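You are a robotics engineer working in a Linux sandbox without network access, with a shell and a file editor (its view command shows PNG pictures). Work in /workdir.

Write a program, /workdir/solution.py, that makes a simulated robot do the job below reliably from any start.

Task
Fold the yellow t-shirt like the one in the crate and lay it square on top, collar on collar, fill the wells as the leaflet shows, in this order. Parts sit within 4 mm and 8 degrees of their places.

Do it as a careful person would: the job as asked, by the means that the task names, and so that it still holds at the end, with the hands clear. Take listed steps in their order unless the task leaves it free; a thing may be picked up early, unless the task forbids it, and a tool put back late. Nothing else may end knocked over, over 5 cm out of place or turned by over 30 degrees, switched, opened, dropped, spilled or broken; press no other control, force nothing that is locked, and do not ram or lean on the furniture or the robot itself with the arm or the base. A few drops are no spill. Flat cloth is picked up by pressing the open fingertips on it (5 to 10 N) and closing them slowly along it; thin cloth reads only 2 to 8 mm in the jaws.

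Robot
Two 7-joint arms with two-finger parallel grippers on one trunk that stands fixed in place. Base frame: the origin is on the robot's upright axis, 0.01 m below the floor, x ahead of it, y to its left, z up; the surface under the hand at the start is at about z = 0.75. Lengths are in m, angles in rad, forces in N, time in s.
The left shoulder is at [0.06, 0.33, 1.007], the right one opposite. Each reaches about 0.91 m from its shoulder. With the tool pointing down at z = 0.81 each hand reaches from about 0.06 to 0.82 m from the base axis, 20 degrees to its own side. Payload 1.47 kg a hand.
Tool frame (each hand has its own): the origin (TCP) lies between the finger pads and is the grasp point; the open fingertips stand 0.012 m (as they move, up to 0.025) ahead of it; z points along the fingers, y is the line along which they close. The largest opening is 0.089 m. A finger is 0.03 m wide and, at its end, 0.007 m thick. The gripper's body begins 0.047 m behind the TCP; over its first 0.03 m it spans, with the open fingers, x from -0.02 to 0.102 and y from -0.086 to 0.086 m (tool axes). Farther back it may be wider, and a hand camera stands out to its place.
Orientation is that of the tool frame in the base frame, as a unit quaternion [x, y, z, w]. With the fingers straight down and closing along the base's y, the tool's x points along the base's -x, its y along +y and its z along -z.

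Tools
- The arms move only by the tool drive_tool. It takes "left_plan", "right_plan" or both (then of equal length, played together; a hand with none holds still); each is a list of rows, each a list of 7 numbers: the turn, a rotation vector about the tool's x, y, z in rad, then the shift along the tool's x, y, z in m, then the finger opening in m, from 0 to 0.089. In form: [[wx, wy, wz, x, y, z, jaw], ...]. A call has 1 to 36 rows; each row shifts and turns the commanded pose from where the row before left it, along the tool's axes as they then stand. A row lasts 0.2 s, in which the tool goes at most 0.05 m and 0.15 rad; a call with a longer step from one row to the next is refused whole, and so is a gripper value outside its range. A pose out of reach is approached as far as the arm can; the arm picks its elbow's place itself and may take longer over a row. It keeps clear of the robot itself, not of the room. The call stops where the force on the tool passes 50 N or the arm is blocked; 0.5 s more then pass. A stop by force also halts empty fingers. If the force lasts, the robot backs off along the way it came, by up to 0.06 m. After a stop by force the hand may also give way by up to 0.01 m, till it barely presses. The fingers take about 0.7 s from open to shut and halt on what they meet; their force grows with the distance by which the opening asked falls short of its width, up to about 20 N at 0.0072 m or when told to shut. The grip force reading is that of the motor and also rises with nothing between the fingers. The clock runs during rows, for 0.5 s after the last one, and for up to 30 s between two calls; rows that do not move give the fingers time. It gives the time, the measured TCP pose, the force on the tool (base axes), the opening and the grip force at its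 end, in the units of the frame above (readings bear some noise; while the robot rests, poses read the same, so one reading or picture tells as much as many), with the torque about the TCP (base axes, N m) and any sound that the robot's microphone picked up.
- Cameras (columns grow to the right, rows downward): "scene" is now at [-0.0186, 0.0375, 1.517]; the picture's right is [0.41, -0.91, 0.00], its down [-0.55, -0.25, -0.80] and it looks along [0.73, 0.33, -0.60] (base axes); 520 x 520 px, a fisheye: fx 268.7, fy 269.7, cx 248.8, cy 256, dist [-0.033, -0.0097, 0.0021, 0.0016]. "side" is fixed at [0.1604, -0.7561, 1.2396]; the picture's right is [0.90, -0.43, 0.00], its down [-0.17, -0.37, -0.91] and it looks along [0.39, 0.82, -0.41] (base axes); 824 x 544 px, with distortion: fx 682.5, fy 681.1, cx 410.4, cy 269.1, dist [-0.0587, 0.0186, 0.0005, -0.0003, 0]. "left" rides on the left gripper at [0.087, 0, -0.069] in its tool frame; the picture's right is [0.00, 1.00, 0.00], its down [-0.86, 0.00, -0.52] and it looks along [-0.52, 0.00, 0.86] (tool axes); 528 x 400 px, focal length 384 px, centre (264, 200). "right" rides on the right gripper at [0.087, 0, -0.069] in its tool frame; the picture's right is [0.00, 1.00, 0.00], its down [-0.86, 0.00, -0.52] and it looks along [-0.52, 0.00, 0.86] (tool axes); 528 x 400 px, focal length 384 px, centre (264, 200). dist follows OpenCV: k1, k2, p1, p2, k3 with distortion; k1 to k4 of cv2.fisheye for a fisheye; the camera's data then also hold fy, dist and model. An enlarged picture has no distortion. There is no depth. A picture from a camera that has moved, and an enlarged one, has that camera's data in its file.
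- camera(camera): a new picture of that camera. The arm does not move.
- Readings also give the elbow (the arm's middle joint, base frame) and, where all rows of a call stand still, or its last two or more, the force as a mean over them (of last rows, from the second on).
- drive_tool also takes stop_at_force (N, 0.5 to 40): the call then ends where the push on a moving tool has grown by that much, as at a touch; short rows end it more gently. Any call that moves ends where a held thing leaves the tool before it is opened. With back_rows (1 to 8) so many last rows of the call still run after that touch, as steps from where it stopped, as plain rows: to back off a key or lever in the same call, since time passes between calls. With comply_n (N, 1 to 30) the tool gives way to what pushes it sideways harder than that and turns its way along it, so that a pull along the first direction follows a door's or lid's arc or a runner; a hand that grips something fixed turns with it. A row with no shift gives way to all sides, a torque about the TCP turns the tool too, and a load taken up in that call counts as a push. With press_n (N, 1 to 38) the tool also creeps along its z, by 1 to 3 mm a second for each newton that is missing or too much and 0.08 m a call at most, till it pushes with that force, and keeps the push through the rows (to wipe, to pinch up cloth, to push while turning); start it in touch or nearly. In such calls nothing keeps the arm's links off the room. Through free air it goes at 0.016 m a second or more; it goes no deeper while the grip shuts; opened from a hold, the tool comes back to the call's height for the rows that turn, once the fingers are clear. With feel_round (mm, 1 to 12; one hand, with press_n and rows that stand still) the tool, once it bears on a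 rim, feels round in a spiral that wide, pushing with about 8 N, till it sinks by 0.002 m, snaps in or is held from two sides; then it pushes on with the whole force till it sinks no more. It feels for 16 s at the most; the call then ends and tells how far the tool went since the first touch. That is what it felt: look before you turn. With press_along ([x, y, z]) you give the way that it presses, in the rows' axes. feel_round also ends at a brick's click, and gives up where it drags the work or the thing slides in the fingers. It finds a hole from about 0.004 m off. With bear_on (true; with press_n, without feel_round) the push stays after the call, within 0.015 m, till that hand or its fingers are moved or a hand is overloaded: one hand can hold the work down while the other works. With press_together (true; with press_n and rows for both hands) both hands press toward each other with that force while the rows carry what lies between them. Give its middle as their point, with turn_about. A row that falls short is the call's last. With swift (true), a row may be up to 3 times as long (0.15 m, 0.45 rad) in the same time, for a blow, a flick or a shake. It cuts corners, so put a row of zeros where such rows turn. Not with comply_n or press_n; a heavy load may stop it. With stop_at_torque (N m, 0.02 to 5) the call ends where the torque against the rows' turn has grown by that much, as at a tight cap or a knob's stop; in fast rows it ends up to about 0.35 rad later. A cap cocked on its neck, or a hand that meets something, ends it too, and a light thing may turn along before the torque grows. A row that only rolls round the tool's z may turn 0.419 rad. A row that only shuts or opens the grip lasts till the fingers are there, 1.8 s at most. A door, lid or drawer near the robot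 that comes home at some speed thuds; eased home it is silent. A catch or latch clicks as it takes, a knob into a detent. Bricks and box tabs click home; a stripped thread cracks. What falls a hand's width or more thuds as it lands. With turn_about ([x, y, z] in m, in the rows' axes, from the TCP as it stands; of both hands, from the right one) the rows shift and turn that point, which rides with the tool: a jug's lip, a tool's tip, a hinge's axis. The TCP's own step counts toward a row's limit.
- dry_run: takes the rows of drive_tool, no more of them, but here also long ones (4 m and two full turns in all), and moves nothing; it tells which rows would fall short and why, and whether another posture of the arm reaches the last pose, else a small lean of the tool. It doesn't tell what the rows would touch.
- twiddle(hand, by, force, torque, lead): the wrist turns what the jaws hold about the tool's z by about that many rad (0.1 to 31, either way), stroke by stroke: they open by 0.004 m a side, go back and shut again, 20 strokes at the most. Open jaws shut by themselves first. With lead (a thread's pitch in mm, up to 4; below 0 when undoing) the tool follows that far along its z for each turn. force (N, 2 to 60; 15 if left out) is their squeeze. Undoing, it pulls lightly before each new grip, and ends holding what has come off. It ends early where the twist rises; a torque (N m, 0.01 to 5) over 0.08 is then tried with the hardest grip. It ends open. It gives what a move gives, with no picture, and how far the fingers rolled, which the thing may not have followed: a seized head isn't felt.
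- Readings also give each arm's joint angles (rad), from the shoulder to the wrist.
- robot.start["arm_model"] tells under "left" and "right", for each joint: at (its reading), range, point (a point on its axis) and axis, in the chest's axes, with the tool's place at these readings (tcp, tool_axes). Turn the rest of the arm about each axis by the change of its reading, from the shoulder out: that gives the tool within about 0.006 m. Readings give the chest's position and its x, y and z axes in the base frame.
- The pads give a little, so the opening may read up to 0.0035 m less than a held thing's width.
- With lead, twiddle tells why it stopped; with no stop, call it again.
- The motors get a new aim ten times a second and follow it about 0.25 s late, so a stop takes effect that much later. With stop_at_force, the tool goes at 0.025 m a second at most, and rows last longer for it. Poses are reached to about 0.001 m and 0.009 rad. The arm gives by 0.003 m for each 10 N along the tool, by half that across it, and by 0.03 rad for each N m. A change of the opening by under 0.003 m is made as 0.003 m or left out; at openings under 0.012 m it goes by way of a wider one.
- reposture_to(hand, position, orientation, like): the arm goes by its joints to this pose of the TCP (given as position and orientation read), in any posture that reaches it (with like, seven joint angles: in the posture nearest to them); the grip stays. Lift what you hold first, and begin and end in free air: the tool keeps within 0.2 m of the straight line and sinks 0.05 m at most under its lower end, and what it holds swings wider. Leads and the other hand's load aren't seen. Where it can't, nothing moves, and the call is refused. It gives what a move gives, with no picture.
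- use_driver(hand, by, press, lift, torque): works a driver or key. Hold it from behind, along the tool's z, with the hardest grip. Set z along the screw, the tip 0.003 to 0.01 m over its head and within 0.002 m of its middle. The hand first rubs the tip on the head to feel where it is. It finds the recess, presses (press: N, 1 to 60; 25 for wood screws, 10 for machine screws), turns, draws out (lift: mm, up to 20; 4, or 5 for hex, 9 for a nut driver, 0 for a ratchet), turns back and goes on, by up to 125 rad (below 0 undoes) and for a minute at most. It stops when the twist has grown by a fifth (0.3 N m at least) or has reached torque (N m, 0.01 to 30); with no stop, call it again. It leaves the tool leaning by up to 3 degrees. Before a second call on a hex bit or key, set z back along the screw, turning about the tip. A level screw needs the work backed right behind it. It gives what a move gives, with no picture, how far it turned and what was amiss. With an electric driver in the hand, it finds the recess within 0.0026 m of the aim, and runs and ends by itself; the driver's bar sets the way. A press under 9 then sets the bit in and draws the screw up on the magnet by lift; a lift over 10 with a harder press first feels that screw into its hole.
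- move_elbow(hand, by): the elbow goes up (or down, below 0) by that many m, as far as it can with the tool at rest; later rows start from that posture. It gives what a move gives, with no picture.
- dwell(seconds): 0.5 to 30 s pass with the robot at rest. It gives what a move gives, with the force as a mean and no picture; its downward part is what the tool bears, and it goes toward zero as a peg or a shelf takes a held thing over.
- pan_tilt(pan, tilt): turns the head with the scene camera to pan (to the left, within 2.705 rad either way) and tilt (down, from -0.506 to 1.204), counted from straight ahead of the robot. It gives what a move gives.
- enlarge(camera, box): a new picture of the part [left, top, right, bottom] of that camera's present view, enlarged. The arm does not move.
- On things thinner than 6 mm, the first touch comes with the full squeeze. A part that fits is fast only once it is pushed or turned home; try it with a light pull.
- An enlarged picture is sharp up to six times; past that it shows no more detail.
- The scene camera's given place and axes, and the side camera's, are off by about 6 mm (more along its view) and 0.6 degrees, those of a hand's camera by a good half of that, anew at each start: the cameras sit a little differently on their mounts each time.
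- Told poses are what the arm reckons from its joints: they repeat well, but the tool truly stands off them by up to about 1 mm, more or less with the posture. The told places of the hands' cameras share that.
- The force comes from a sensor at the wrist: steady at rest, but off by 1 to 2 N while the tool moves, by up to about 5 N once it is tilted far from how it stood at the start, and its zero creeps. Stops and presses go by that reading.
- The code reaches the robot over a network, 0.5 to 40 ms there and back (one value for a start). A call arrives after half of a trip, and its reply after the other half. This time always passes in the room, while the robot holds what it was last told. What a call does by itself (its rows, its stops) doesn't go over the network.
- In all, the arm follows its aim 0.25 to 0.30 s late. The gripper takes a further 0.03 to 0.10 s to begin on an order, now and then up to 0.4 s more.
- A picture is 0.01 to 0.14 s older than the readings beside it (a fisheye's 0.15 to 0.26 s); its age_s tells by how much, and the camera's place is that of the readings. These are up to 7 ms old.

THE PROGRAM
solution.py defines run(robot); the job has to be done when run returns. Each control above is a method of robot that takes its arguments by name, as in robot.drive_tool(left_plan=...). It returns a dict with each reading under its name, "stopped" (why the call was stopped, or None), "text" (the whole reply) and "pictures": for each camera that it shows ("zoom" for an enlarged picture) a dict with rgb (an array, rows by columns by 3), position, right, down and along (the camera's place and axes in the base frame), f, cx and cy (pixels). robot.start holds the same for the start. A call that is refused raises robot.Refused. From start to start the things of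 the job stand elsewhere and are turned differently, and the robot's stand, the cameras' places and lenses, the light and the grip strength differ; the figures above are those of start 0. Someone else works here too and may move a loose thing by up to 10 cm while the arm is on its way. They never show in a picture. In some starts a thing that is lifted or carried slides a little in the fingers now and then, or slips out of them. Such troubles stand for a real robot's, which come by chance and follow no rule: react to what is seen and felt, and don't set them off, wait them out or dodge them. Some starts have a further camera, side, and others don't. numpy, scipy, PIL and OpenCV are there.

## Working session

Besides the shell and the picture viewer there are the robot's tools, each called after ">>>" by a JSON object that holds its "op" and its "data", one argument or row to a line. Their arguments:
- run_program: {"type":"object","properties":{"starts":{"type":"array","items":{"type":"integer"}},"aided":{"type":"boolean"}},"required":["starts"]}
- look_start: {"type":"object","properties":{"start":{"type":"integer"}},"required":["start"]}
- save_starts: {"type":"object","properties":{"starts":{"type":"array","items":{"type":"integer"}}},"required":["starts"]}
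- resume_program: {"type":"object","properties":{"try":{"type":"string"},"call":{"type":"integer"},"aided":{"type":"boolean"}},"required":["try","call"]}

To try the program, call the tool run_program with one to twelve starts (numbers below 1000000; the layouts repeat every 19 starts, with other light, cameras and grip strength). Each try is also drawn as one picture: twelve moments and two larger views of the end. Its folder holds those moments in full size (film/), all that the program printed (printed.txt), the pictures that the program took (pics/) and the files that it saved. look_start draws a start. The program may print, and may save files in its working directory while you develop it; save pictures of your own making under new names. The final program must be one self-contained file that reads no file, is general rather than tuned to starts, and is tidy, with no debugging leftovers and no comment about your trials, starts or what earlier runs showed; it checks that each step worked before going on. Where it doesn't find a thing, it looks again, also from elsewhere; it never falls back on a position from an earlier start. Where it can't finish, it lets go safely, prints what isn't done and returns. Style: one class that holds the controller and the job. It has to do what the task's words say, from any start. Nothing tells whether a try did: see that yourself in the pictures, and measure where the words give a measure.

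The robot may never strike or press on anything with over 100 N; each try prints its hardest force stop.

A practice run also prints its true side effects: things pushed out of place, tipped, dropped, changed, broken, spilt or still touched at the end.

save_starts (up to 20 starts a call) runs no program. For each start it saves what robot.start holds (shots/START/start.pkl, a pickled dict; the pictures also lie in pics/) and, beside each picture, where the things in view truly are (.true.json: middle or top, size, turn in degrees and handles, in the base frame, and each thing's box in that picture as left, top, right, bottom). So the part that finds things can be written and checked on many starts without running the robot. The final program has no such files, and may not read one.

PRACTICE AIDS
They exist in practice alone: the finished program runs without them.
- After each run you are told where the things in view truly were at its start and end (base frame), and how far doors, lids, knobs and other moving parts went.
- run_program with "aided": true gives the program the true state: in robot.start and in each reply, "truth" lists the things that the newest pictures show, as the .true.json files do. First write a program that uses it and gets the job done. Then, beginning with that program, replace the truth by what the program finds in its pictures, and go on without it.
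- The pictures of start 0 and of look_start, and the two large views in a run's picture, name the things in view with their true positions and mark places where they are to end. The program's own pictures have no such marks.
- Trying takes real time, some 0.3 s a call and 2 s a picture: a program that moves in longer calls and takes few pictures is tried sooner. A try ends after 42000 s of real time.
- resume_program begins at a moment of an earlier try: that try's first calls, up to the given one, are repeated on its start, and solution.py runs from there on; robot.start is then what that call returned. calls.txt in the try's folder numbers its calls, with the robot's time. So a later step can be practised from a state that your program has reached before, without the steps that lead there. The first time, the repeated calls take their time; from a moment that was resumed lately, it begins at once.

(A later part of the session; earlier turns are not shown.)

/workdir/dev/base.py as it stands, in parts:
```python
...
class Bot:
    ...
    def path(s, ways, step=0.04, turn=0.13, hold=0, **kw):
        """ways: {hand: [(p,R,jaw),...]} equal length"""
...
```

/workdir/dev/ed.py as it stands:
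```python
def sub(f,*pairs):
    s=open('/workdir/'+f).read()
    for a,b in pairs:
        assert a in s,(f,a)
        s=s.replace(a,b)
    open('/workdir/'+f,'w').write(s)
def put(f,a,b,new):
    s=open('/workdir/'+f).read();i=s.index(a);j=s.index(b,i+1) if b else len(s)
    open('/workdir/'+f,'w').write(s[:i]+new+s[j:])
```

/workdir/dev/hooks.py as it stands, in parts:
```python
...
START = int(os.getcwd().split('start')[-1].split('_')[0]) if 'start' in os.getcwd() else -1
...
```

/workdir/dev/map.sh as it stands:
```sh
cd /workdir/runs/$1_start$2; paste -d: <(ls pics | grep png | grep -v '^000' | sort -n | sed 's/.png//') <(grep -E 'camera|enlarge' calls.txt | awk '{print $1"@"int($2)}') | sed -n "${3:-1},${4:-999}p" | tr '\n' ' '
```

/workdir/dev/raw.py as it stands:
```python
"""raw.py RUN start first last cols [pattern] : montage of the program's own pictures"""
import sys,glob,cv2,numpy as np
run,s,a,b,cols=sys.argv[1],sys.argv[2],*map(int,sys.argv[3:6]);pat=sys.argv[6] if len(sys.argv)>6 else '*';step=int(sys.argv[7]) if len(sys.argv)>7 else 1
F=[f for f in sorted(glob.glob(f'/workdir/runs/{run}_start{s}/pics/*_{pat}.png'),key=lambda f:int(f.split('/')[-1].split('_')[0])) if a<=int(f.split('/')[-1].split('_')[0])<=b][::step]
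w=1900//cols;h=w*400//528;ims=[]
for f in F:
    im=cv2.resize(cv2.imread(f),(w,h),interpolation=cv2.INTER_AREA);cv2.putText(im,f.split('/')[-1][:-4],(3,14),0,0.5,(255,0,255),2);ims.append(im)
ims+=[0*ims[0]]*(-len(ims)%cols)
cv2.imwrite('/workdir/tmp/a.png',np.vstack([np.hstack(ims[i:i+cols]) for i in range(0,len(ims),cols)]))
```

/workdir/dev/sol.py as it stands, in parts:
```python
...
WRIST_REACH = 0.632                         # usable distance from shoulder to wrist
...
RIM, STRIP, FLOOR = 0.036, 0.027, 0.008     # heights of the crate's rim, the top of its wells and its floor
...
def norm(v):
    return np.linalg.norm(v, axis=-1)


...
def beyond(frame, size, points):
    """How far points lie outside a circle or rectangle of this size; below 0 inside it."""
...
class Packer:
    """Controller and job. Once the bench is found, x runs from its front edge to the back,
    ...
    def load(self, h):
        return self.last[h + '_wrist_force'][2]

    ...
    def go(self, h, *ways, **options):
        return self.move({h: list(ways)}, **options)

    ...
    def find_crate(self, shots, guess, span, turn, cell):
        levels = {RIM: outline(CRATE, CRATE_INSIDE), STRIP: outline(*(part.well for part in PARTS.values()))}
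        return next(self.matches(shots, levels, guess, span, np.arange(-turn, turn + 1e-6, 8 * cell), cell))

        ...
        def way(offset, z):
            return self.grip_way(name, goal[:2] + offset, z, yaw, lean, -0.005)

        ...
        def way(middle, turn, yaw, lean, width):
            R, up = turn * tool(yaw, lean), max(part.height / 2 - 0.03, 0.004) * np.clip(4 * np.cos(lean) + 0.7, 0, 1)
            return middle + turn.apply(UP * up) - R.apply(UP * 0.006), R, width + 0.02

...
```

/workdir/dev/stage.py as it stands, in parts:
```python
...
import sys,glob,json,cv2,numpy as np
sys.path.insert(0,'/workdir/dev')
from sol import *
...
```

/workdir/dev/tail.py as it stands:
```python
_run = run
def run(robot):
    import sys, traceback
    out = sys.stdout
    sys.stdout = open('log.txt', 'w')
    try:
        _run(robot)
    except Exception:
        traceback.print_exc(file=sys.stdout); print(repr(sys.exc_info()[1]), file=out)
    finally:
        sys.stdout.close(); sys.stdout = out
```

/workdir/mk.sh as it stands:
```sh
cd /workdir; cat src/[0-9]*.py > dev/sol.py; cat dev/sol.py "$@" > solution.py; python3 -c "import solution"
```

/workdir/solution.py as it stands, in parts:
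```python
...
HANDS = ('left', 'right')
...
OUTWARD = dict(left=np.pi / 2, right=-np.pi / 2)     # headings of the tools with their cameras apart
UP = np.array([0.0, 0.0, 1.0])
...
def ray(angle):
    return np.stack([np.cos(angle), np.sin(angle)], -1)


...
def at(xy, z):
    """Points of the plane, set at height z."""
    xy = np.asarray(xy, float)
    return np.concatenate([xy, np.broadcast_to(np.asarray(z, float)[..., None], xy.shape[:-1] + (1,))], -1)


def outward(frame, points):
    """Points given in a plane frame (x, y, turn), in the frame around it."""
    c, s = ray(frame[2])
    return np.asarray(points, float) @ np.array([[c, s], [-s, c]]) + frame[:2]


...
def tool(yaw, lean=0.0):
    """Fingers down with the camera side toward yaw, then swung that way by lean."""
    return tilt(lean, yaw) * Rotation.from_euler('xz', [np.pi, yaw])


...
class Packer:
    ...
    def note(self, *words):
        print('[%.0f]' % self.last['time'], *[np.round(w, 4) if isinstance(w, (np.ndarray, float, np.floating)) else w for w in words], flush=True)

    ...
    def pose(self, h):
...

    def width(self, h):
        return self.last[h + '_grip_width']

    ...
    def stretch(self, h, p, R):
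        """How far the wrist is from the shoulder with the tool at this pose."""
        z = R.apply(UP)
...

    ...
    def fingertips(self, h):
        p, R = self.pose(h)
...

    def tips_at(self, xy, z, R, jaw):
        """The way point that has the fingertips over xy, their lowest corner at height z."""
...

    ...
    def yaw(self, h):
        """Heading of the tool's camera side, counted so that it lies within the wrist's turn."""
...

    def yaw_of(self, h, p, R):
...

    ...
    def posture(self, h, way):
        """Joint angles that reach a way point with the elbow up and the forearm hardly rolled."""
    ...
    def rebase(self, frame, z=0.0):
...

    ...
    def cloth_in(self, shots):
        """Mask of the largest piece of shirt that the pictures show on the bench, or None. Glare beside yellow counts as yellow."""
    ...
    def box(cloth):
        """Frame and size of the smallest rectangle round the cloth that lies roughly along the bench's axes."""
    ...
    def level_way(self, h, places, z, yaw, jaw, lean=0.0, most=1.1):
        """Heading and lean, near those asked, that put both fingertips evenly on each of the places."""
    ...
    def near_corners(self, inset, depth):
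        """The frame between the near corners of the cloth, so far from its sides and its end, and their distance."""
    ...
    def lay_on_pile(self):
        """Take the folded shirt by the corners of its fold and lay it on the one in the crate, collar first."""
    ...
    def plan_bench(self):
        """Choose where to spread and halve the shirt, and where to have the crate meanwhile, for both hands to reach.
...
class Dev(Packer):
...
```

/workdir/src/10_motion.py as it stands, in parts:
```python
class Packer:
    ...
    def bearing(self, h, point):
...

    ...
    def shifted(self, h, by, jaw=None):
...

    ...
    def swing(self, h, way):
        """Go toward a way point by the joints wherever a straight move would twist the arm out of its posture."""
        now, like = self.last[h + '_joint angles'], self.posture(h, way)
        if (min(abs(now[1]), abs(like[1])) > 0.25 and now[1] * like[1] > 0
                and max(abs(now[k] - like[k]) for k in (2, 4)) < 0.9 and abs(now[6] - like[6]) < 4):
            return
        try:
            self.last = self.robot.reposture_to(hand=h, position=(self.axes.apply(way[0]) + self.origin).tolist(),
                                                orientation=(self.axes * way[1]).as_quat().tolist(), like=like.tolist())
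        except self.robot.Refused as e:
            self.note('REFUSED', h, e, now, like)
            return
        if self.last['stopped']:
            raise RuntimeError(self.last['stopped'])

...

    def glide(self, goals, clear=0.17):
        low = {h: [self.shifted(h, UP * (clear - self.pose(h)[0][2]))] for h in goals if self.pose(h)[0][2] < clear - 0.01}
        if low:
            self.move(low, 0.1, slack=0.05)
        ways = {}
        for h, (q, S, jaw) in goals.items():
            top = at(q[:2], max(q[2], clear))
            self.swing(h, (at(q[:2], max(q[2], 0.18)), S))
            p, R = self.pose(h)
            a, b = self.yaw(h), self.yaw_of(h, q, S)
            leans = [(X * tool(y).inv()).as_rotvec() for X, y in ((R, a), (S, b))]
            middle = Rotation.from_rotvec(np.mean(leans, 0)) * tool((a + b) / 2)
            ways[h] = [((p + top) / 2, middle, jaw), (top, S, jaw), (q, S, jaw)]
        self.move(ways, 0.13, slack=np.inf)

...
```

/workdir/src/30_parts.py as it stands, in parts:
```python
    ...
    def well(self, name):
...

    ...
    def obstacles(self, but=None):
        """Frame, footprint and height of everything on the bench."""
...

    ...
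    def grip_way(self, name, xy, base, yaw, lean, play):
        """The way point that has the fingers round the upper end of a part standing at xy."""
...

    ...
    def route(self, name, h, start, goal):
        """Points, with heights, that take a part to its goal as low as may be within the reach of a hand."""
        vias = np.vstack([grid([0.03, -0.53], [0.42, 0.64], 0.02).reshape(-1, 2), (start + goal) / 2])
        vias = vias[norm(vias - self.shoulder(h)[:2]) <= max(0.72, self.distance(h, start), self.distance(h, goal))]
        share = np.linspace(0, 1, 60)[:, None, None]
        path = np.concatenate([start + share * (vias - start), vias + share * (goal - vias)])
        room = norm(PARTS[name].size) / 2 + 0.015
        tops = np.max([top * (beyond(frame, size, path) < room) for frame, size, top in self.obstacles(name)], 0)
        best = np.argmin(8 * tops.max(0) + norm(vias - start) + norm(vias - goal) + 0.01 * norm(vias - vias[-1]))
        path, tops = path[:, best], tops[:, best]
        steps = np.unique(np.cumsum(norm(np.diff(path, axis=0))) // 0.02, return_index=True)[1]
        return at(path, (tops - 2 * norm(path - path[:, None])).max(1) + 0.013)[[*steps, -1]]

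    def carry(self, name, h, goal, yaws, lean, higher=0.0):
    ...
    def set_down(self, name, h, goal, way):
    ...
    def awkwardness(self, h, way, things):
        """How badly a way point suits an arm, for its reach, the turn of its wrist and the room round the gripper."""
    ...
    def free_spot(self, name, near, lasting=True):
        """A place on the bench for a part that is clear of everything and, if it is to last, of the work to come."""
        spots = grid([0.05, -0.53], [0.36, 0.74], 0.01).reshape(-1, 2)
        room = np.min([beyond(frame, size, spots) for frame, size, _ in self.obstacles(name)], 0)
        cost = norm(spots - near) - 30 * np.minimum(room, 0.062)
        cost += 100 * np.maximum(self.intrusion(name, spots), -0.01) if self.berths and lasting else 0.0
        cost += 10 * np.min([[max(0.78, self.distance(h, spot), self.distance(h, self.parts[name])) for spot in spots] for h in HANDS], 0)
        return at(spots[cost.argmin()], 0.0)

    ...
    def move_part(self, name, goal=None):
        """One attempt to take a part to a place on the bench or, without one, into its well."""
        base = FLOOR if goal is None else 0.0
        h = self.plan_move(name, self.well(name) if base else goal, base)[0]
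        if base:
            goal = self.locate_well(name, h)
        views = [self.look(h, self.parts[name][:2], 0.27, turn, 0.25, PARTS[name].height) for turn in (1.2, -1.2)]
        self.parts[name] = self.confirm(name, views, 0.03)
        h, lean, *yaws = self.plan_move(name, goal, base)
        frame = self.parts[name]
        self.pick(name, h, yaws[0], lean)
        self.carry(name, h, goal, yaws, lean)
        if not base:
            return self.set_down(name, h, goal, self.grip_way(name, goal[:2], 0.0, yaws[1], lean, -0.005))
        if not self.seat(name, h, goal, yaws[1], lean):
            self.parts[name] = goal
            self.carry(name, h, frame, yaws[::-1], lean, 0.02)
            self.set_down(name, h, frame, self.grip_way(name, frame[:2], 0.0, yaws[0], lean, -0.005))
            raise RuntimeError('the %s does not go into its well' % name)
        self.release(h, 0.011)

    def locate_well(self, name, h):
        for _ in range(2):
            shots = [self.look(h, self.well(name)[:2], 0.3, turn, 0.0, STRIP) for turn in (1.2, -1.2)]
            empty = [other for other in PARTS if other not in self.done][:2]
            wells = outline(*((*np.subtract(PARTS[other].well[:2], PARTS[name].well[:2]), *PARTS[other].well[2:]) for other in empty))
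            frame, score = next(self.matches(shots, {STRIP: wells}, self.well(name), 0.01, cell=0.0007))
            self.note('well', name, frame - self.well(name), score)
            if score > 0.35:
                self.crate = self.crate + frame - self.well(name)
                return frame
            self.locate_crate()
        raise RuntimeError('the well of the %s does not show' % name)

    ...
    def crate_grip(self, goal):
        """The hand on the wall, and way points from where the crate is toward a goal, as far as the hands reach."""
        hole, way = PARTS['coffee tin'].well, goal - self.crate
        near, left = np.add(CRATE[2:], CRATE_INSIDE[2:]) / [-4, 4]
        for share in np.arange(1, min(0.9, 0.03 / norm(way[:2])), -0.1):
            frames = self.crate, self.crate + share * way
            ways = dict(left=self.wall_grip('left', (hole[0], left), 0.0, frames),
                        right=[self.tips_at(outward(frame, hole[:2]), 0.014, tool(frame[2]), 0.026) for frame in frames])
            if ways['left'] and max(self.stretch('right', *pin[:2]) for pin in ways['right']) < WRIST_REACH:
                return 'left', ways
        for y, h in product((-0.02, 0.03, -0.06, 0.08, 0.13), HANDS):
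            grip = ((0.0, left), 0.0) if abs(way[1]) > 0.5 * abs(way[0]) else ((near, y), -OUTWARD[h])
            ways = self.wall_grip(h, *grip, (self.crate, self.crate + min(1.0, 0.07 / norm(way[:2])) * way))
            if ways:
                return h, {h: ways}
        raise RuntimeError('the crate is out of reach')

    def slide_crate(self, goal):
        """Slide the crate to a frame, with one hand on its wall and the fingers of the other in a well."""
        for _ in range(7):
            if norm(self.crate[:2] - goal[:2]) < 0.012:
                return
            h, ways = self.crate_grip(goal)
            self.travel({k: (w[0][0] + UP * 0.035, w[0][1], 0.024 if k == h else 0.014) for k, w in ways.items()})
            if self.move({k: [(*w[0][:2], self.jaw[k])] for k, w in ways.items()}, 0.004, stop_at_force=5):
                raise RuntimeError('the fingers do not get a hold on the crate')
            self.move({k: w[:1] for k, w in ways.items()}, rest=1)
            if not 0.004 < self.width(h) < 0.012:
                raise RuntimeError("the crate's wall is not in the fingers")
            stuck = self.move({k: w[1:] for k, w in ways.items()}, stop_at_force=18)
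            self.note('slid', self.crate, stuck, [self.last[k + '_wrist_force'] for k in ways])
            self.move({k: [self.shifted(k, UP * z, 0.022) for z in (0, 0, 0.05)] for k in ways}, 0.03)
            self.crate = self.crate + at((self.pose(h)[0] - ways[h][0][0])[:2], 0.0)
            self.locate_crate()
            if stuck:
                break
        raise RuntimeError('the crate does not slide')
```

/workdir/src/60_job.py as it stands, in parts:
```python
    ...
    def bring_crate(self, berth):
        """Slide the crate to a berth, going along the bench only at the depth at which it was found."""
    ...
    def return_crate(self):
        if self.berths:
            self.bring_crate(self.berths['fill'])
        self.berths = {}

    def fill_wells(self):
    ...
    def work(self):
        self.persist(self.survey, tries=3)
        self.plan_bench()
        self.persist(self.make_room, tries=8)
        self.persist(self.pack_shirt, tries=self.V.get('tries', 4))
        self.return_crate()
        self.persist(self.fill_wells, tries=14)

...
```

View /workdir/tmp/a.png

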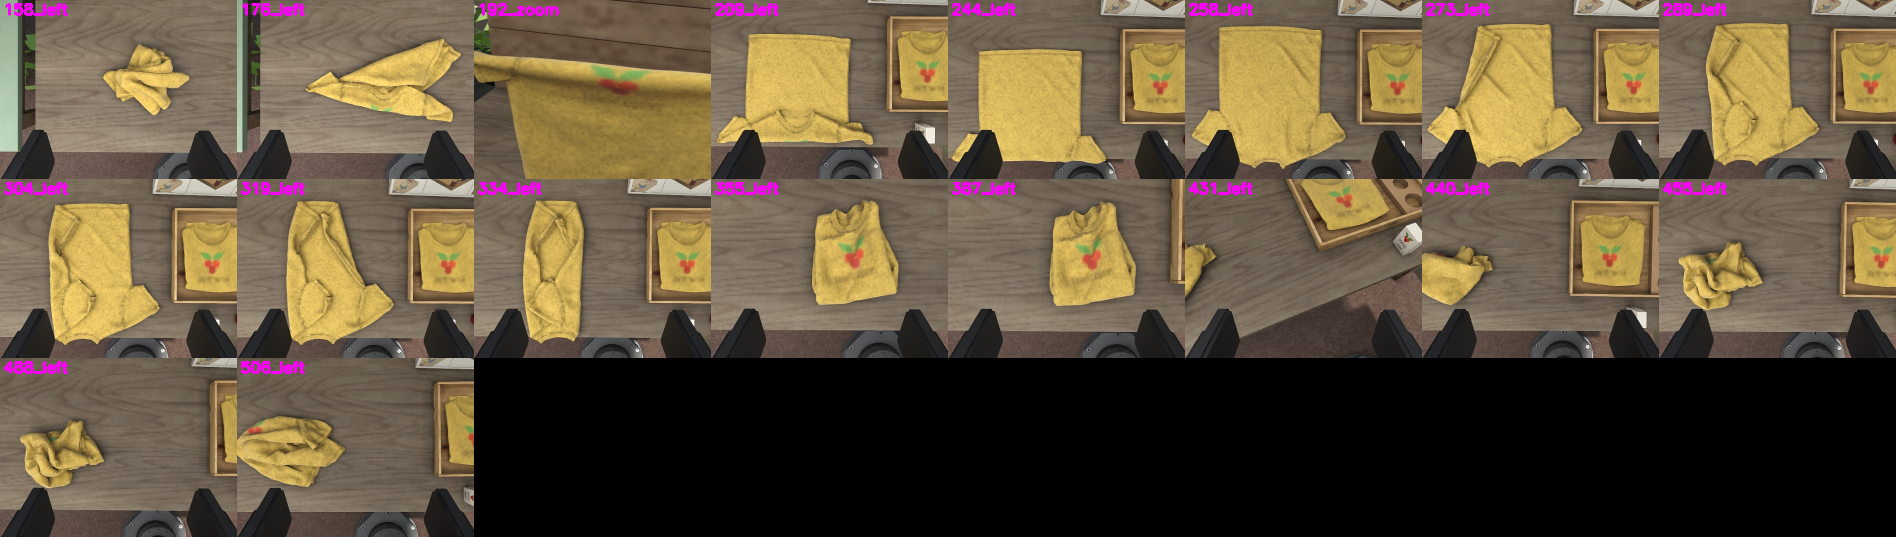

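```bash
cd /workdir && sed -n '294,312p;348,366p' runs/052_start3005/calls.txt | tr '\n' ';'; python dev/raw.py 052 3005 334 355 4; ls runs/052_start3005; python - <<'E'
import json
for f in ('344_left','345_right'):
    j=json.load(open(f'/workdir/runs/052_start3005/pics/{f}.json')); print(f,{k:j[k] for k in ('position','right','along')})
E
```

```text
294 442.5 s reposture_to;295 446.8 s reposture_to;296 448.0 s drive_tool;297 449.1 s dwell;298 451.8 s drive_tool;299 454.7 s drive_tool;300 456.3 s drive_tool;301 460.1 s drive_tool;302 460.1 s camera;303 460.2 s camera;304 461.9 s drive_tool;305 464.1 s drive_tool;306 465.7 s drive_tool;307 469.6 s reposture_to;308 470.8 s drive_tool;309 472.4 s drive_tool;310 475.8 s reposture_to;311 477.3 s drive_tool;312 478.1 s drive_tool;348 533.0 s reposture_to;349 537.3 s reposture_to;350 538.6 s drive_tool;351 541.1 s drive_tool;352 543.9 s drive_tool;353 545.8 s drive_tool;354 546.8 s drive_tool;355 547.8 s dwell;356 549.0 s drive_tool;357 550.1 s drive_tool;358 551.7 s drive_tool;359 556.2 s reposture_to;360 557.8 s drive_tool;361 563.5 s drive_tool;362 565.6 s drive_tool;363 566.8 s drive_tool;364 568.1 s drive_tool;365 568.9 s drive_tool;366 571.2 s reposture_to;calls.txt
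film
film.png
pics
printed.txt
solution.py
344_left {'position': [0.6545, 0.3842, 0.9359], 'right': [1.0, -0.0076, -0.006], 'along': [-0.009, -0.5159, -0.8565]}
345_right {'position': [0.6328, 0.0537, 0.9216], 'right': [-0.9791, 0.023, -0.2023], 'along': [0.1684, 0.6507, -0.7404]}
```

View /workdir/tmp/a.png

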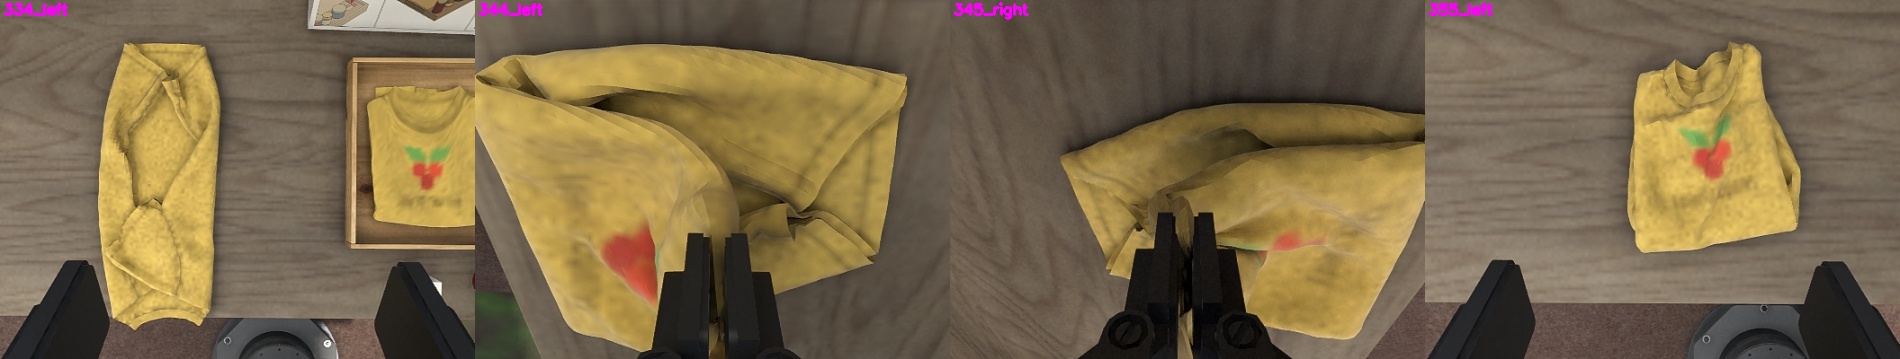

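```bash
cd /workdir && cat > dev/d11.py <<'E'

import json
def shot(f):
    j=json.load(open(f[:-3]+'json'))
    return dict(hand='left',rgb=cv2.imread(f)[...,::-1].copy(),f=j['f'],position=np.array(j['position']),centre=np.array([j['cx'],j['cy']])-0.5,axes=np.array([j['right'],j['down'],j['along']]).T)
def setup(b):
    b.model = b.model or pickle.load(open('/workdir/shots/0/start.pkl', 'rb'))['arm_model']
    b.origin[2] = 0.736; a = np.radians(-1.0)
    b.rebase(at(outward(np.array([0.762, -0.231, a]), [-0.28, 0.1855]), a)); b.crate = np.array([0.28, -0.1855, 0])
    b.plan_bench(); b.crate = b.berths['load']; b.greys = {h: [np.array([1.05, 1, 0.96])] for h in HANDS}
    b.shots = [shot('/workdir/runs/052_start3005/pics/%d_left.png' % n) for n in (387, 391)]; b.cloth = b.cloth_in(b.shots)
class D11(Dev):
    def find_packet(b): return b.box(b.bench[b.cloth])[0]
    def pinch_abreast(b, grip, span, jaw):
        b.note(grip, span, *[(np.round(b.fingertips(h), 3), b.yaw(h), np.round(b.pose(h)[1].apply(UP), 2), b.last[h + '_joint angles'], b.width(h)) for h in HANDS])
    def lead(b, ways, step):
        for h in HANDS: b.note(h, *[(np.round(p, 3), round(b.yaw_of(h, p, R), 2), np.round(R.apply(UP), 2)) for p, R, _ in ways[h][:3]])
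        rows = b.rows(ways, step, 0.4); plans = {h + '_plan': rows[h] for h in HANDS}
        print(np.round(rows['left'][:2], 3), np.round(rows['right'][:2], 3))
        print(b.robot.dry_run(**plans)['text'][:900])
        b.last = b.robot.drive_tool(**plans, swift=True); print(b.last['text'])
        raise RuntimeError('end')
def run(robot):
    b = D11(robot); setup(b); b.jaw = dict(left=0.0, right=0.0); b.holding = set(HANDS); b.parked = set()
    b.lay_on_pile()
E
sh mk.sh dev/hooks.py dev/d11.py dev/tail.py; python - <<'E'
import solution as S,pickle,numpy as np
class R: start=pickle.load(open('/workdir/shots/0/start.pkl','rb'))
print(R.start['arm_model']['left']['range'])
try: S._run(R)
except AttributeError as e: print(e)
E
```

```text
[[-3.05433, 3.05433], [-2.02458, 2.05949], [-3.05433, 3.05433], [-0.05236, 3.15905], [-3.05433, 3.05433], [-1.65806, 3.10669], [-3.05433, 3.05433]]
[0] PLAN 0.0 0.0 0.1 0.31 0.27 0.2767
[0] [0.0879 0.2867 0.19  ] 0.1502 (array([-0.066,  0.362,  0.276]), np.float64(-3.1241393610698496), array([ 0.,  0., -1.]), [-1.091, -0.658, 0.846, 2.194, 0.48, 1.436, 2.71], 0.0887) (array([-0.102, -0.043,  0.35 ]), np.float64(3.16104594544307), array([ 0.,  0., -1.]), [0.75, -0.234, -0.082, 1.874, -0.019, 1.499, -2.471], 0.0887)
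[0] left (array([0.092, 0.364, 0.064]), np.float64(1.79), array([ 0.,  0., -1.])) (array([0.191, 0.386, 0.293]), np.float64(1.79), array([ 0.,  0., -1.])) (array([0.356, 0.051, 0.292]), np.float64(1.57), array([ 0.71, -0.28, -0.64]))
[0] right (array([0.121, 0.214, 0.066]), np.float64(-1.35), array([ 0.13,  0.12, -0.98])) (array([0.211, 0.229, 0.294]), np.float64(-1.35), array([ 0.51,  0.42, -0.75])) (array([ 0.359, -0.109,  0.293]), np.float64(-1.57), array([ 0.57,  0.14, -0.81]))
[[-0.    -0.     0.195 -0.023 -0.     0.034  0.   ]
 [-0.    -0.     0.195 -0.022  0.004  0.034  0.   ]] [[ 0.004 -0.029 -0.252 -0.033  0.036  0.044  0.   ]
 [ 0.004 -0.029 -0.252 -0.039  0.027  0.045  0.   ]]
type object 'R' has no attribute 'dry_run'
```

```bash
cd /workdir && sh mk.sh dev/hooks.py dev/d11.py dev/tail.py && ls runs | tail -3
```

```text
055_start3008
056_start3008
057_start3008
```

>>> {"op": "resume_program", "data": {
  "try": "052_start3005",
  "call": 353,
  "aided": true
}}

```text
start 3005: the program ran to its end; ended at 548 s after 2 calls; force stops 0; side effects: gift crate was pushed out of place; farm tee is still touched; picture: runs/058_start3005/film.png
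truly, at the start (base frame, m): yellow t-shirt middle [0.744, 0.413, 0.762], its own corners (two of the hem, then the upper outer ends) [[0.687, 0.395, 0.741], [0.718, 0.439, 0.737], [0.75, 0.378, 0.737], [0.757, 0.558, 0.743]], the middle of its top edge [0.787, 0.447, 0.737], 20% lying open; coffee tin middle [0.545, -0.289, 0.783], turned 40.0 degrees; honey jar middle [0.542, 0.006, 0.768], turned -80.0 degrees; nut tin middle [0.617, -0.496, 0.764], turned 163.0 degrees; soap carton middle [0.553, -0.129, 0.771], turned -69.0 degrees; folded yellow t-shirt middle [0.76, -0.182, 0.754], turned -91.0 degrees; gift crate middle [0.762, -0.231, 0.754], turned -91.0 degrees
truly, at the end (base frame, m): yellow t-shirt middle [0.655, 0.258, 0.754], its own corners (two of the hem, then the upper outer ends) [[0.708, 0.264, 0.744], [0.705, 0.254, 0.749], [0.647, 0.245, 0.741], [0.653, 0.238, 0.753]], the middle of its top edge [0.772, 0.263, 0.74], 21% lying open; coffee tin middle [0.545, -0.289, 0.783], turned 40.0 degrees; honey jar middle [0.537, -0.377, 0.768], turned -80.0 degrees; nut tin middle [0.617, -0.496, 0.764], turned 163.0 degrees; soap carton middle [0.54, -0.157, 0.771], turned 179.0 degrees; folded yellow t-shirt middle [0.758, -0.086, 0.754], turned -92.0 degrees; gift crate middle [0.76, -0.133, 0.754], turned -92.0 degrees
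RuntimeError('end')
```

```bash
cd /workdir; d=$(ls -d runs/05*_start3005 | tail -1); echo $d; cut -c1-700 $d/log.txt
```

```text
runs/058_start3005
[546] PLAN 0.0 0.0 0.1 0.31 0.27 0.2767
[546] [0.0879 0.2867 0.19  ] 0.1502 (array([0.079, 0.364, 0.012]), np.float64(1.756763831739622), array([ 0.01, -0.  , -1.  ]), [-0.009, 0.431, 0.024, 2.087, -0.014, 0.618, 1.765], 0.0083) (array([0.104, 0.227, 0.011]), np.float64(-1.3854078734359345), array([-0.04,  0.2 , -0.98]), [0.73, 1.541, 2.457, -0.007, -2.285, 1.487, 2.124], 0.0104)
[546] left (array([0.092, 0.364, 0.064]), np.float64(1.79), array([ 0.,  0., -1.])) (array([0.191, 0.386, 0.293]), np.float64(1.79), array([ 0.,  0., -1.])) (array([0.356, 0.051, 0.292]), np.float64(1.57), array([ 0.71, -0.28, -0.64]))
[546] right (array([0.121, 0.214, 0.066]), np.float64(-1.35), array([ 0.13,  0.12, -0.98])) (array([0.211, 0.229, 0.294]), np.float64(-1.35), array([ 0.51,  0.42, -0.75])) (array([ 0.359, -0.109,  0.293]), np.float64(-1.57), array([ 0.57,  0.14, -0.81]))
[[ 0.005  0.003 -0.034 -0.003  0.013 -0.028  0.   ]
 [ 0.     0.     0.     0.     0.025 -0.057  0.   ]] [[ 0.149  0.11  -0.05   0.004 -0.015 -0.032  0.   ]
 [ 0.121 -0.059 -0.001 -0.004 -0.031 -0.053  0.   ]]
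left hand would fall short: row 10, 11, 12, 13, 14, 15, 16 (row 10: the arm would meet the other arm; short by 0.021 m and 0.052 rad; no clear posture reaches the last pose from here)
right hand would fall short: row 1, 2, 3, 4, 5, 6, 7, 8, 9, 10, 11, 12, 13, 14, 15, 16, 17, 18, 19, 20, 21 (row 1: joint 4 at its end (1 is at the shoulder); short by 0.009 m and 0.052 rad; another posture of the arm reaches the last pose)
time: 547.8
left_position: [0.583, 0.3208, 0.7984]
left_orientation: [0.631, 0.776, -0.002, -0.004]
left_wrist_force: [-0.2, -1.4, -1.0]
left_ft_torque: [0.02, -0.03, 0.0]
left_grip_width: 0.0083
left_grip_force: 17.8
left_joint angles: [0.005, 0.415, 0.014, 2.012, -0.012, 0.723, 1.801]
left_elbow: [0.226, 0.328, 1.2539]
right_position: [0.6061, 0.1738, 0.7887]
right_orientation: [0.769, -0.634, -0.017, -0.077]
right_wrist_force: [-0.2, 2.0, 0.0]
right_ft_torque: [-0.11, 0.06, -0.01]
right_grip_width: 0.0099
right_grip_force: 16.1
right_joint angles: [0.775, 1.496, 2.384, -0.059, -2.328, 1.454, 2.112]
right_elbow: [0.241, -0.1021, 1.067]
right hand out of reach, approached as far as the arm can: row 1 (row 1: joint 4 at its end (1 is at the shoulder); short by 0.012 m and 0.07 rad)
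left joints allow a turn about the tool's z of: [5.411, -1.92]
right joints allow a turn about the tool's z of: [0.873, -5.061]
chest position: [-0.0001, 0.0, 1.007]
chest axes: [[1.0, 0.0, 0.0], [0.0, 1.0, 0.0], [0.0, 0.0, 1.0]]
head pan, tilt: [0.374, 0.503]
Traceback (most recent call last):
  File "solution.py", line 1774, in run
    _run(robot)
    ~~~~^^^^^^^
  File "solution.py", line 1767, in run
    b.lay_on_pile()
    ~~~~~~~~~~~~~^^
  File "solution.py", line 1575, in lay_on_pile
    self.lead(self.abreast(span, OUTWARD, stop(frame, -hang, 0.04), stop(frame, -0.5 * hang, high),
    ~~~~~~~~~^^^^^^^^^^^^^^^^^^^^^^^^^^^^^^^^^^^^^^^^^^^^^^^^^^^^^^^^^^^^^^^^^^^^^^^^^^^^^^^^^^^^^^
  File "solution.py", line 1764, in lead
    raise RuntimeError('end')
RuntimeError: end
```

```bash
cd /workdir; cat > tmp/t.py <<'E'
import sys; sys.path.insert(0,'.')
from solution import *
class R: start=pickle.load(open('/workdir/shots/0/start.pkl','rb'))
b=Dev(R); setup(b)
grip,span=b.near_corners(0.035,0.017); h='right'; xy=outward(grip,[0,-span/2])
yaw,lean=b.level_way(h,[xy],0,grip[2]+OUTWARD[h],0.07,most=0.0); print(yaw,lean)
p,Rr,_=b.tips_at(xy+np.clip(0.04*lean,-0.009,0.009)*ray(yaw),0,tool(yaw,lean),0.07)
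for z in (0.18,0.12,p[2]+0.04,p[2],p[2]-0.02):
    q=at(p[:2],z); print(round(z,3),round(b.stretch(h,q,Rr),4),np.round(b.posture(h,(q,Rr)),2))
import glob,re,ast
n=0
for f in sorted(glob.glob('runs/04[3-9]*/log.txt')+glob.glob('runs/051*/log.txt')):
    for l in open(f):
        if '] lead [' in l:
            n+=1
            for e in ast.literal_eval(l.split('lead ')[1]):
                if e[2][3]<0.55: print(f[5:-8],l.split()[0],e[2])
print(n)
E
python tmp/t.py | tail -40
```

```text
[0] PLAN 0.0 0.0 0.1 0.31 0.27 0.2767
-1.3808282637613536 -0.20000000000000007
0.18 0.6466 [0.69 1.08 0.04 0.57 0.13 1.39 2.09]
0.12 0.636 [0.69 1.05 0.05 0.8  0.14 1.2  2.07]
0.061 0.631 [0.69 1.1  0.05 0.87 0.14 1.07 2.05]
0.021 0.6307 [0.69 1.16 0.06 0.87 0.14 1.01 2.04]
0.001 0.6315 [0.69 1.2  0.06 0.86 0.14 0.98 2.03]
051_start2018 [850] [0.8, 1.7, -0.0, 0.4, -0.0, -0.0, 1.4]
1142
```

```bash
cd /workdir && cat > tmp/e.py <<'E'
import sys; sys.path.insert(0,'/workdir/dev')
from ed import *
sub('src/10_motion.py',
("""    def glide(self, goals, clear=0.17):
        low = {h: [self.shifted(h, UP * (clear - self.pose(h)[0][2]))] for h in goals if self.pose(h)[0][2] < clear - 0.01}
""","""    def raised(self, h, way, z):
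        \"\"\"A way point lifted to a least height, and drawn toward the shoulder so far that the elbow stays bent.\"\"\"
        p = at(way[0][:2], max(way[0][2], z))
        return p - max(0.0, self.stretch(h, p, way[1]) - WRIST_REACH) * at(ray(self.bearing(h, p)), 0.0), *way[1:]

    def glide(self, goals, clear=0.17):
        low = {h: [self.raised(h, self.shifted(h, 0), clear)] for h in goals if self.pose(h)[0][2] < clear - 0.01}
"""),
("""            top = at(q[:2], max(q[2], clear))
            self.swing(h, (at(q[:2], max(q[2], 0.18)), S))
""","""            top = self.raised(h, (q, S), clear)[0]
            self.swing(h, self.raised(h, (q, S), 0.18))
"""),
("now[1] * like[1] > 0\n","now[1] * like[1] > 0 and now[3] > 0.5\n"))
E
python tmp/e.py; sh mk.sh; ls runs/052_start3010/pics/*.png | wc -l; python dev/raw.py 052 3010 420 900 10 '[lr]*' 2
```

```text
145
```

View /workdir/tmp/a.png

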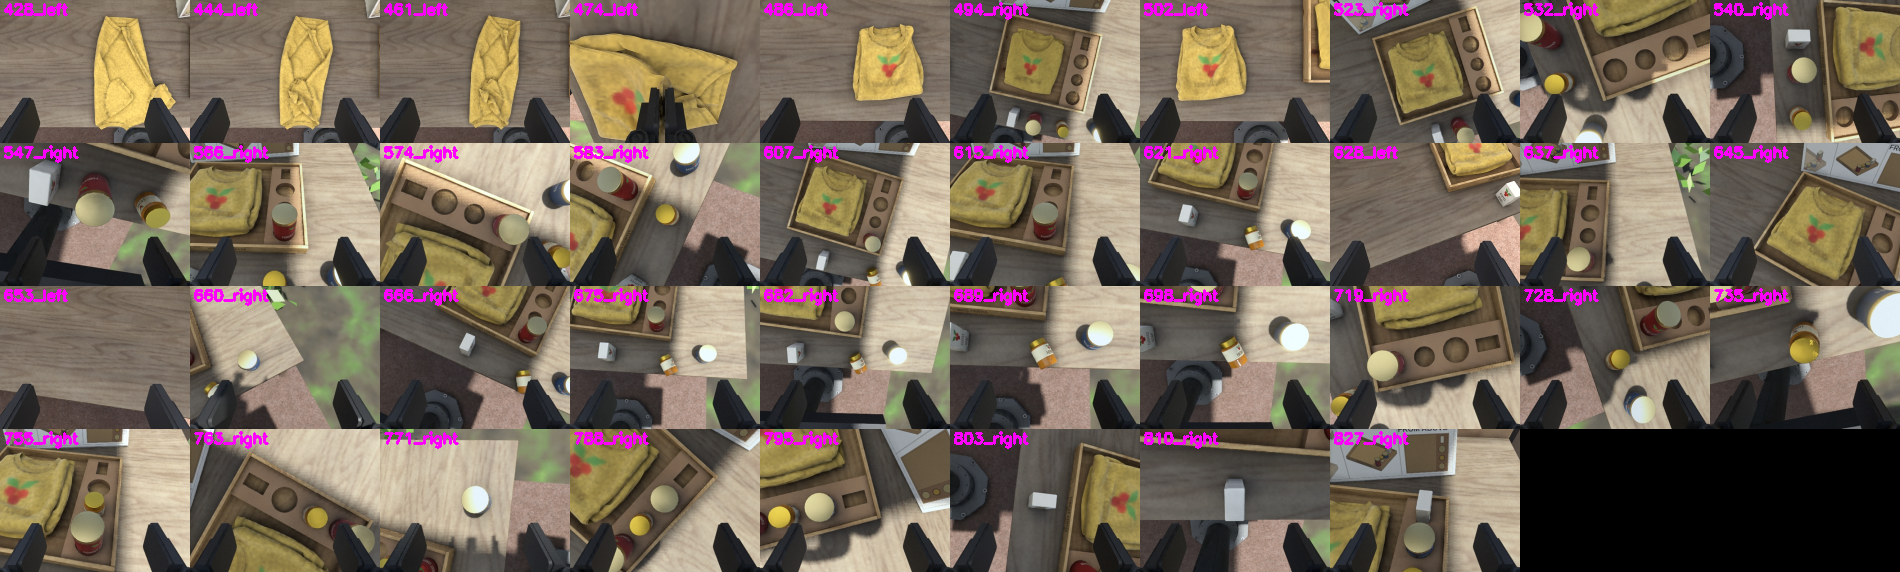

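```bash
cd /workdir && cat > dev/crate.py <<'E'
"""crate.py RUN s x y z first : crate pose (base frame) in each picture, printed when it changes"""
import sys,glob,json,cv2,numpy as np
sys.path.insert(0,'/workdir/dev')
from sol import *
def shot(f):
    j=json.load(open(f[:-3]+'json'))
    return dict(hand='left',rgb=cv2.imread(f)[...,::-1].copy(),f=j['f'],position=np.array(j['position']),centre=np.array([j['cx'],j['cy']])-0.5,axes=np.array([j['right'],j['down'],j['along']]).T)
class R: start={}
b=Packer(R);x,y,z=map(float,sys.argv[3:6]);b.origin=np.array([0,0,z]);c=np.array([x,y,0.])
for f in sorted(glob.glob(f'/workdir/runs/{sys.argv[1]}_start{sys.argv[2]}/pics/*t.png'),key=lambda f:int(f.split('/')[-1].split('_')[0])):
    if int(f.split('/')[-1].split('_')[0])<int(sys.argv[6]): continue
    fr,s=b.find_crate([shot(f)],c,0.1,0.15,0.003)
    if s>0.25: print(f.split('/')[-1][:-4],np.round(fr,3),end='; ')
E
python dev/crate.py 052 3010 0.706 -0.203 0.749 490; bash dev/map.sh 052 3010 112 145
```

```text
494_right [ 0.704 -0.198 -0.02 ]; 519_right [ 0.708 -0.198 -0.033]; 523_right [ 0.704 -0.198 -0.016]; 528_right [ 0.705 -0.198 -0.02 ]; 532_right [ 0.701 -0.201 -0.027]; 536_right [ 0.704 -0.204 -0.023]; 562_right [ 0.706 -0.201 -0.047]; 566_right [ 0.701 -0.202 -0.023]; 570_right [ 0.704 -0.201 -0.027]; 574_right [ 0.704 -0.204 -0.027]; 583_right [ 0.702 -0.202 -0.027]; 607_right [ 0.707 -0.159 -0.088]; 611_right [ 0.709 -0.162 -0.109]; 615_right [ 0.705 -0.162 -0.092]; 618_right [ 0.706 -0.164 -0.088]; 621_right [ 0.708 -0.16  -0.105]; 637_right [ 0.708 -0.164 -0.092]; 641_right [ 0.708 -0.16  -0.085]; 666_right [ 0.705 -0.157 -0.116]; 675_right [ 0.708 -0.161 -0.102]; 678_right [ 0.709 -0.162 -0.099]; 682_right [ 0.71  -0.162 -0.123]; 686_right [ 0.708 -0.162 -0.102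]; 719_right [ 0.711 -0.161 -0.112]; 724_right [ 0.706 -0.165 -0.088]; 750_right [ 0.704 -0.162 -0.081]; 755_right [ 0.706 -0.163 -0.085]; 759_right [ 0.707 -0.161 -0.099]; 763_right [ 0.707 -0.165 -0.095]; 788_right [ 0.707 -0.162 -0.095]; 791_right [ 0.736 -0.161 -0.129]; 795_right [ 0.708 -0.161 -0.099]; 799_right [ 0.708 -0.165 -0.092]; 824_right [ 0.708 -0.162 -0.095]; 670_left:617@859 675_right:622@864 678_right:625@866 682_right:629@870 686_right:633@874 689_right:636@876 694_right:640@881 698_right:644@885 702_right:648@889 719_right:665@923 724_right:669@930 728_right:673@937 732_right:677@944 735_right:680@948 750_right:695@973 755_right:699@977 759_right:703@983 763_right:707@989 767_right:711@996 771_right:715@1003 774_right:718@1008 788_right:731@1030 791_right:734@1032 795_right:738@1038 799_right:742@1044 803_right:746@1051 807_right:750@1058 810_right:753@1062 824_right:766@1087 827_right:769@1090 
```

```bash
cd /workdir && bash dev/map.sh 052 3010 92 98; sed -n '533,557p' runs/052_start3010/calls.txt | tr '\n' ';'; python dev/raw.py 052 3010 583 607 3
```

```text
579_right:528@753 583_right:532@760 586_right:535@765 607_right:555@797 611_right:559@802 615_right:563@807 618_right:566@810 533 764.4 s reposture_to;534 765.6 s drive_tool;535 765.6 s camera;536 766.6 s drive_tool;537 768.9 s drive_tool;538 770.1 s drive_tool;539 774.7 s drive_tool;540 775.6 s drive_tool;541 776.8 s drive_tool;542 777.7 s drive_tool;543 782.3 s drive_tool;544 783.0 s drive_tool;545 786.2 s drive_tool;546 787.4 s drive_tool;547 788.6 s drive_tool;548 789.7 s drive_tool;549 790.9 s drive_tool;550 792.3 s reposture_to;551 793.8 s drive_tool;552 795.4 s reposture_to;553 796.5 s drive_tool;554 797.3 s drive_tool;555 797.3 s camera;556 800.5 s reposture_to;557 801.7 s drive_tool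;
```

View /workdir/tmp/a.png

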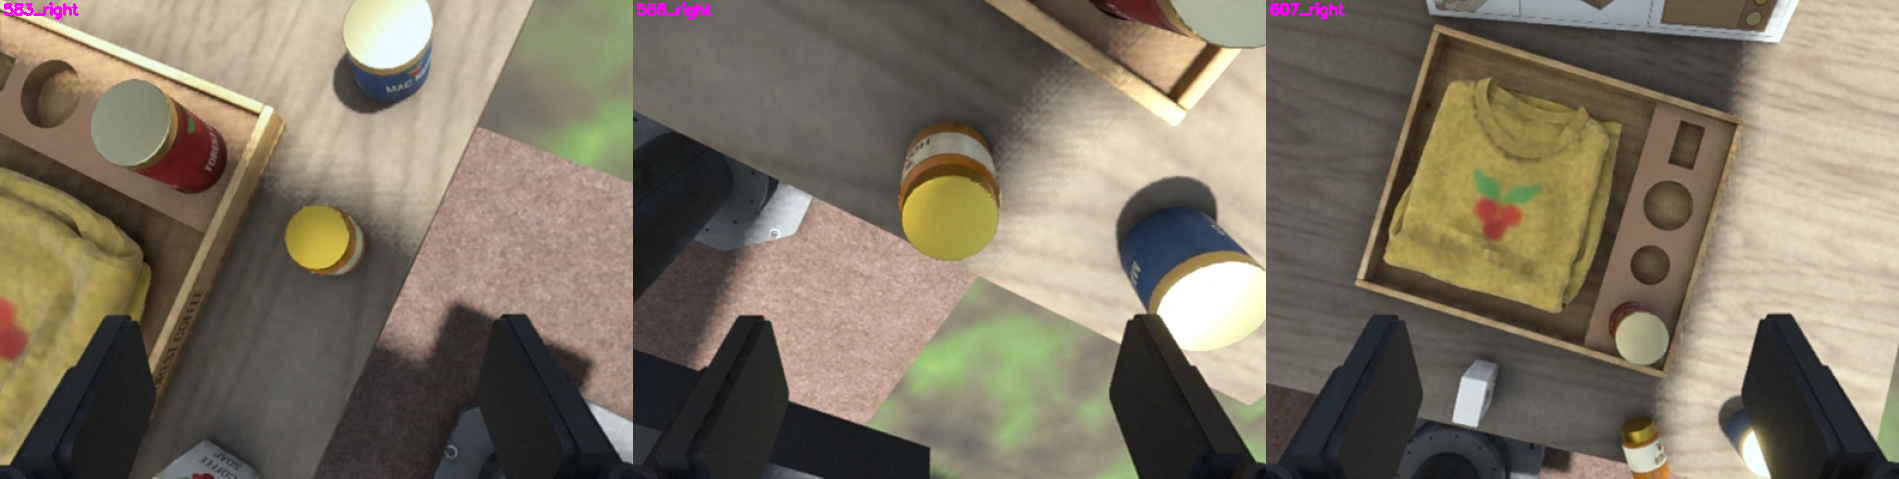

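```bash
cd /workdir && cat runs/0[2-5]*/log.txt | grep "seated" | sed 's/.*\] \([0-9.-]*\) \[.*/\1/' | awk '{printf "%.3f\n",$1}' | sort -n | uniq -c | tr '\n' ';'; echo; grep -E "rim |does not go|does not sit" runs/0[2-5]*/log.txt | cut -c6-120 | awk -F: '{c[$1]++; if(c[$1]<=3) print}' | head -40; cat runs/0[2-5]*/log.txt runs/04[7]*/printed.txt runs/052*/printed.txt | grep -c "left the tool"; grep -l "left the tool" runs/0[2-5]*/log.txt runs/047*/printed.txt runs/052*/printed.txt | wc -l
```

```text
     34 0.007;    160 0.008;     47 0.009;      3 0.010;      6 0.011;      2 0.013;      1 0.014;      1 0.019;      2 0.020;
021_start102/log.txt:Trying again: the coffee tin does not sit in its well
021_start105/log.txt:[372] rim [0. 0.] 0.026 [0.9, -0.2, 0.1] [ 0.0369 -0.062   0.    ]
029_start814/log.txt:[742] rim [0. 0.] 0.0258 [0.2, 0.4, 0.8] [-0.002   0.0199  0.03  ]
029_start814/log.txt:[746] rim [0.0014 0.    ] 0.0256 [0.3, 0.3, 0.5] [ 0.0439 -0.0357  0.01  ]
029_start911/log.txt:[708] rim [0. 0.] 0.042 [-0.1, 0.5, 0.9] [ 0.0575 -0.0854  0.01  ]
029_start911/log.txt:[712] rim [-0.0007 -0.0012] 0.0421 [0.2, 0.5, 0.5] [-0.0108  0.0091  0.    ]
029_start911/log.txt:[716] rim [ 0.0014 -0.    ] 0.0421 [0.4, 0.6, 0.5] [-0.0083 -0.0208 -0.01  ]
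035_start1135/log.txt:[704] rim [0. 0.] 0.0197 [0.5, -0.4, 0.0] [ 0.0423 -0.0584  0.03  ]
035_start1135/log.txt:[709] rim [-0.0007 -0.0012] 0.0195 [0.5, -0.1, 0.5] [-0.0128  0.0696  0.    ]
035_start1135/log.txt:[715] rim [ 0.0007 -0.0012] 0.0199 [0.5, 0.1, 0.0] [0.0184 0.0408 0.    ]
035_start1136/log.txt:[599] rim [0. 0.] 0.0237 [-0.9, 0.1, -0.7] [ 0.0046 -0.0508  0.    ]
035_start1149/log.txt:[793] rim [0. 0.] 0.0268 [0.1, -0.2, -0.3] [-0.0295 -0.0114  0.    ]
035_start1149/log.txt:[797] rim [-0.0007  0.0012] 0.0258 [0.2, -0.5, -1.6] [ 0.0023 -0.0499  0.01  ]
035_start1149/log.txt:[800] rim [-0.0024  0.0014] 0.0268 [0.7, -0.3, -0.3] [-0.0613  0.0272 -0.01  ]
038_start1190/log.txt:[724] rim [0. 0.] 0.0264
038_start1190/log.txt:[728] rim [-0.0014 -0.    ] 0.0264
038_start1190/log.txt:[732] rim [0.0014 0.    ] 0.0263
038_start1210/log.txt:[712] rim [0. 0.] 0.0254
044_start5061/log.txt:[1477] rim [0. 0.] 0.0255
045_start1127/log.txt:[1138] rim [0. 0.] 0.0268
046_start1527/log.txt:[731] rim [0. 0.] 0.027
051_start2006/log.txt:[764] rim [0. 0.] 0.0265
051_start2006/log.txt:[769] rim [-0.0014 -0.    ] 0.0266
051_start2035/log.txt:[840] rim [0. 0.] 0.0252
29
22
```

```bash
cd /workdir && cat > tmp/e.py <<'E'
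import sys; sys.path.insert(0,'/workdir/dev')
from ed import *
sub('src/30_parts.py',
("np.max([top * (beyond(frame, size, path) < room)","np.max([(top + 0.006) * (beyond(frame, size, path) < room)"),
("if self.berths and lasting else","if lasting and 'shirt' not in self.done else"),
("""            self.carry(name, h, frame, yaws[::-1], lean, 0.02)
            self.set_down(name, h, frame, self.grip_way(name, frame[:2], 0.0, yaws[0], lean, -0.005))
""","""            self.put_back(name, h, frame, yaws, lean)
"""),
("""    def locate_well(self""","""    def put_back(self, name, h, frame, yaws, lean):
        \"\"\"Take the held part back to the bench: away from its edge, as it may hang askew, or else to its former frame.\"\"\"
        spot = self.free_spot(name, outward(self.crate, [-0.1, -0.25]))
        if self.awkwardness(h, self.grip_way(name, spot[:2], 0.0, yaws[1], lean, 0.014), self.obstacles(name)) < 1:
            frame, yaws = spot, (yaws[1], yaws[1])
        self.carry(name, h, frame, yaws[::-1], lean, 0.015)
        self.set_down(name, h, frame, self.grip_way(name, frame[:2], 0.0, yaws[0], lean, -0.005))

    def locate_well(self"""),
("""            if ways['left'] and max(self.stretch('right', *pin[:2]) for pin in ways['right']) < WRIST_REACH:
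""","""            reached = ways['left'] and max(self.stretch('right', *pin[:2]) for pin in ways['right']) < WRIST_REACH
            if reached and 'coffee tin' not in self.done:
"""),
("with one hand on its wall and the fingers of the other in a well.","with one hand on its wall and, if they can, the fingers of the other in an empty well."))
sub('src/60_job.py',
("""        if self.berths:
            self.bring_crate(self.berths['fill'])
        self.berths = {}
""","""        if self.berths and norm(self.crate[:2] - self.berths['home'][:2]) > 0.038:
            self.bring_crate(self.berths['fill'])
"""),
("        self.return_crate()\n","        self.bring_crate(self.berths['fill'])\n"))
E
python tmp/e.py; cat > dev/d12.py <<'E'

class D12(Dev):
    tried = ()
    def pack_shirt(b): b.done.append('shirt')
    def seat(b, name, h, goal, yaw, lean):
        if name in b.tried: return super().seat(name, h, goal, yaw, lean)
        b.tried += (name,); b.go(h, b.grip_way(name, goal[:2], STRIP + 0.006, yaw, lean, -0.005))
    def put_back(b, name, h, frame, *a):
        super().put_back(name, h, frame, *a); b.note('BACK', name, h, frame, b.parts[name])
    def work(b):
        super().work()
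        off = [(0, 0.06, 0), (0.04, 0, 0)][START % 2]
        b.slide_crate(b.berths['home'] + off); b.note('PUSHED', b.crate, b.berths['home'])
def run(robot):
    b = D12(robot); b.run(); b.note('CRATE', b.crate)
E
sh mk.sh dev/hooks.py dev/d12.py dev/tail.py
```

```text
(no output)
```

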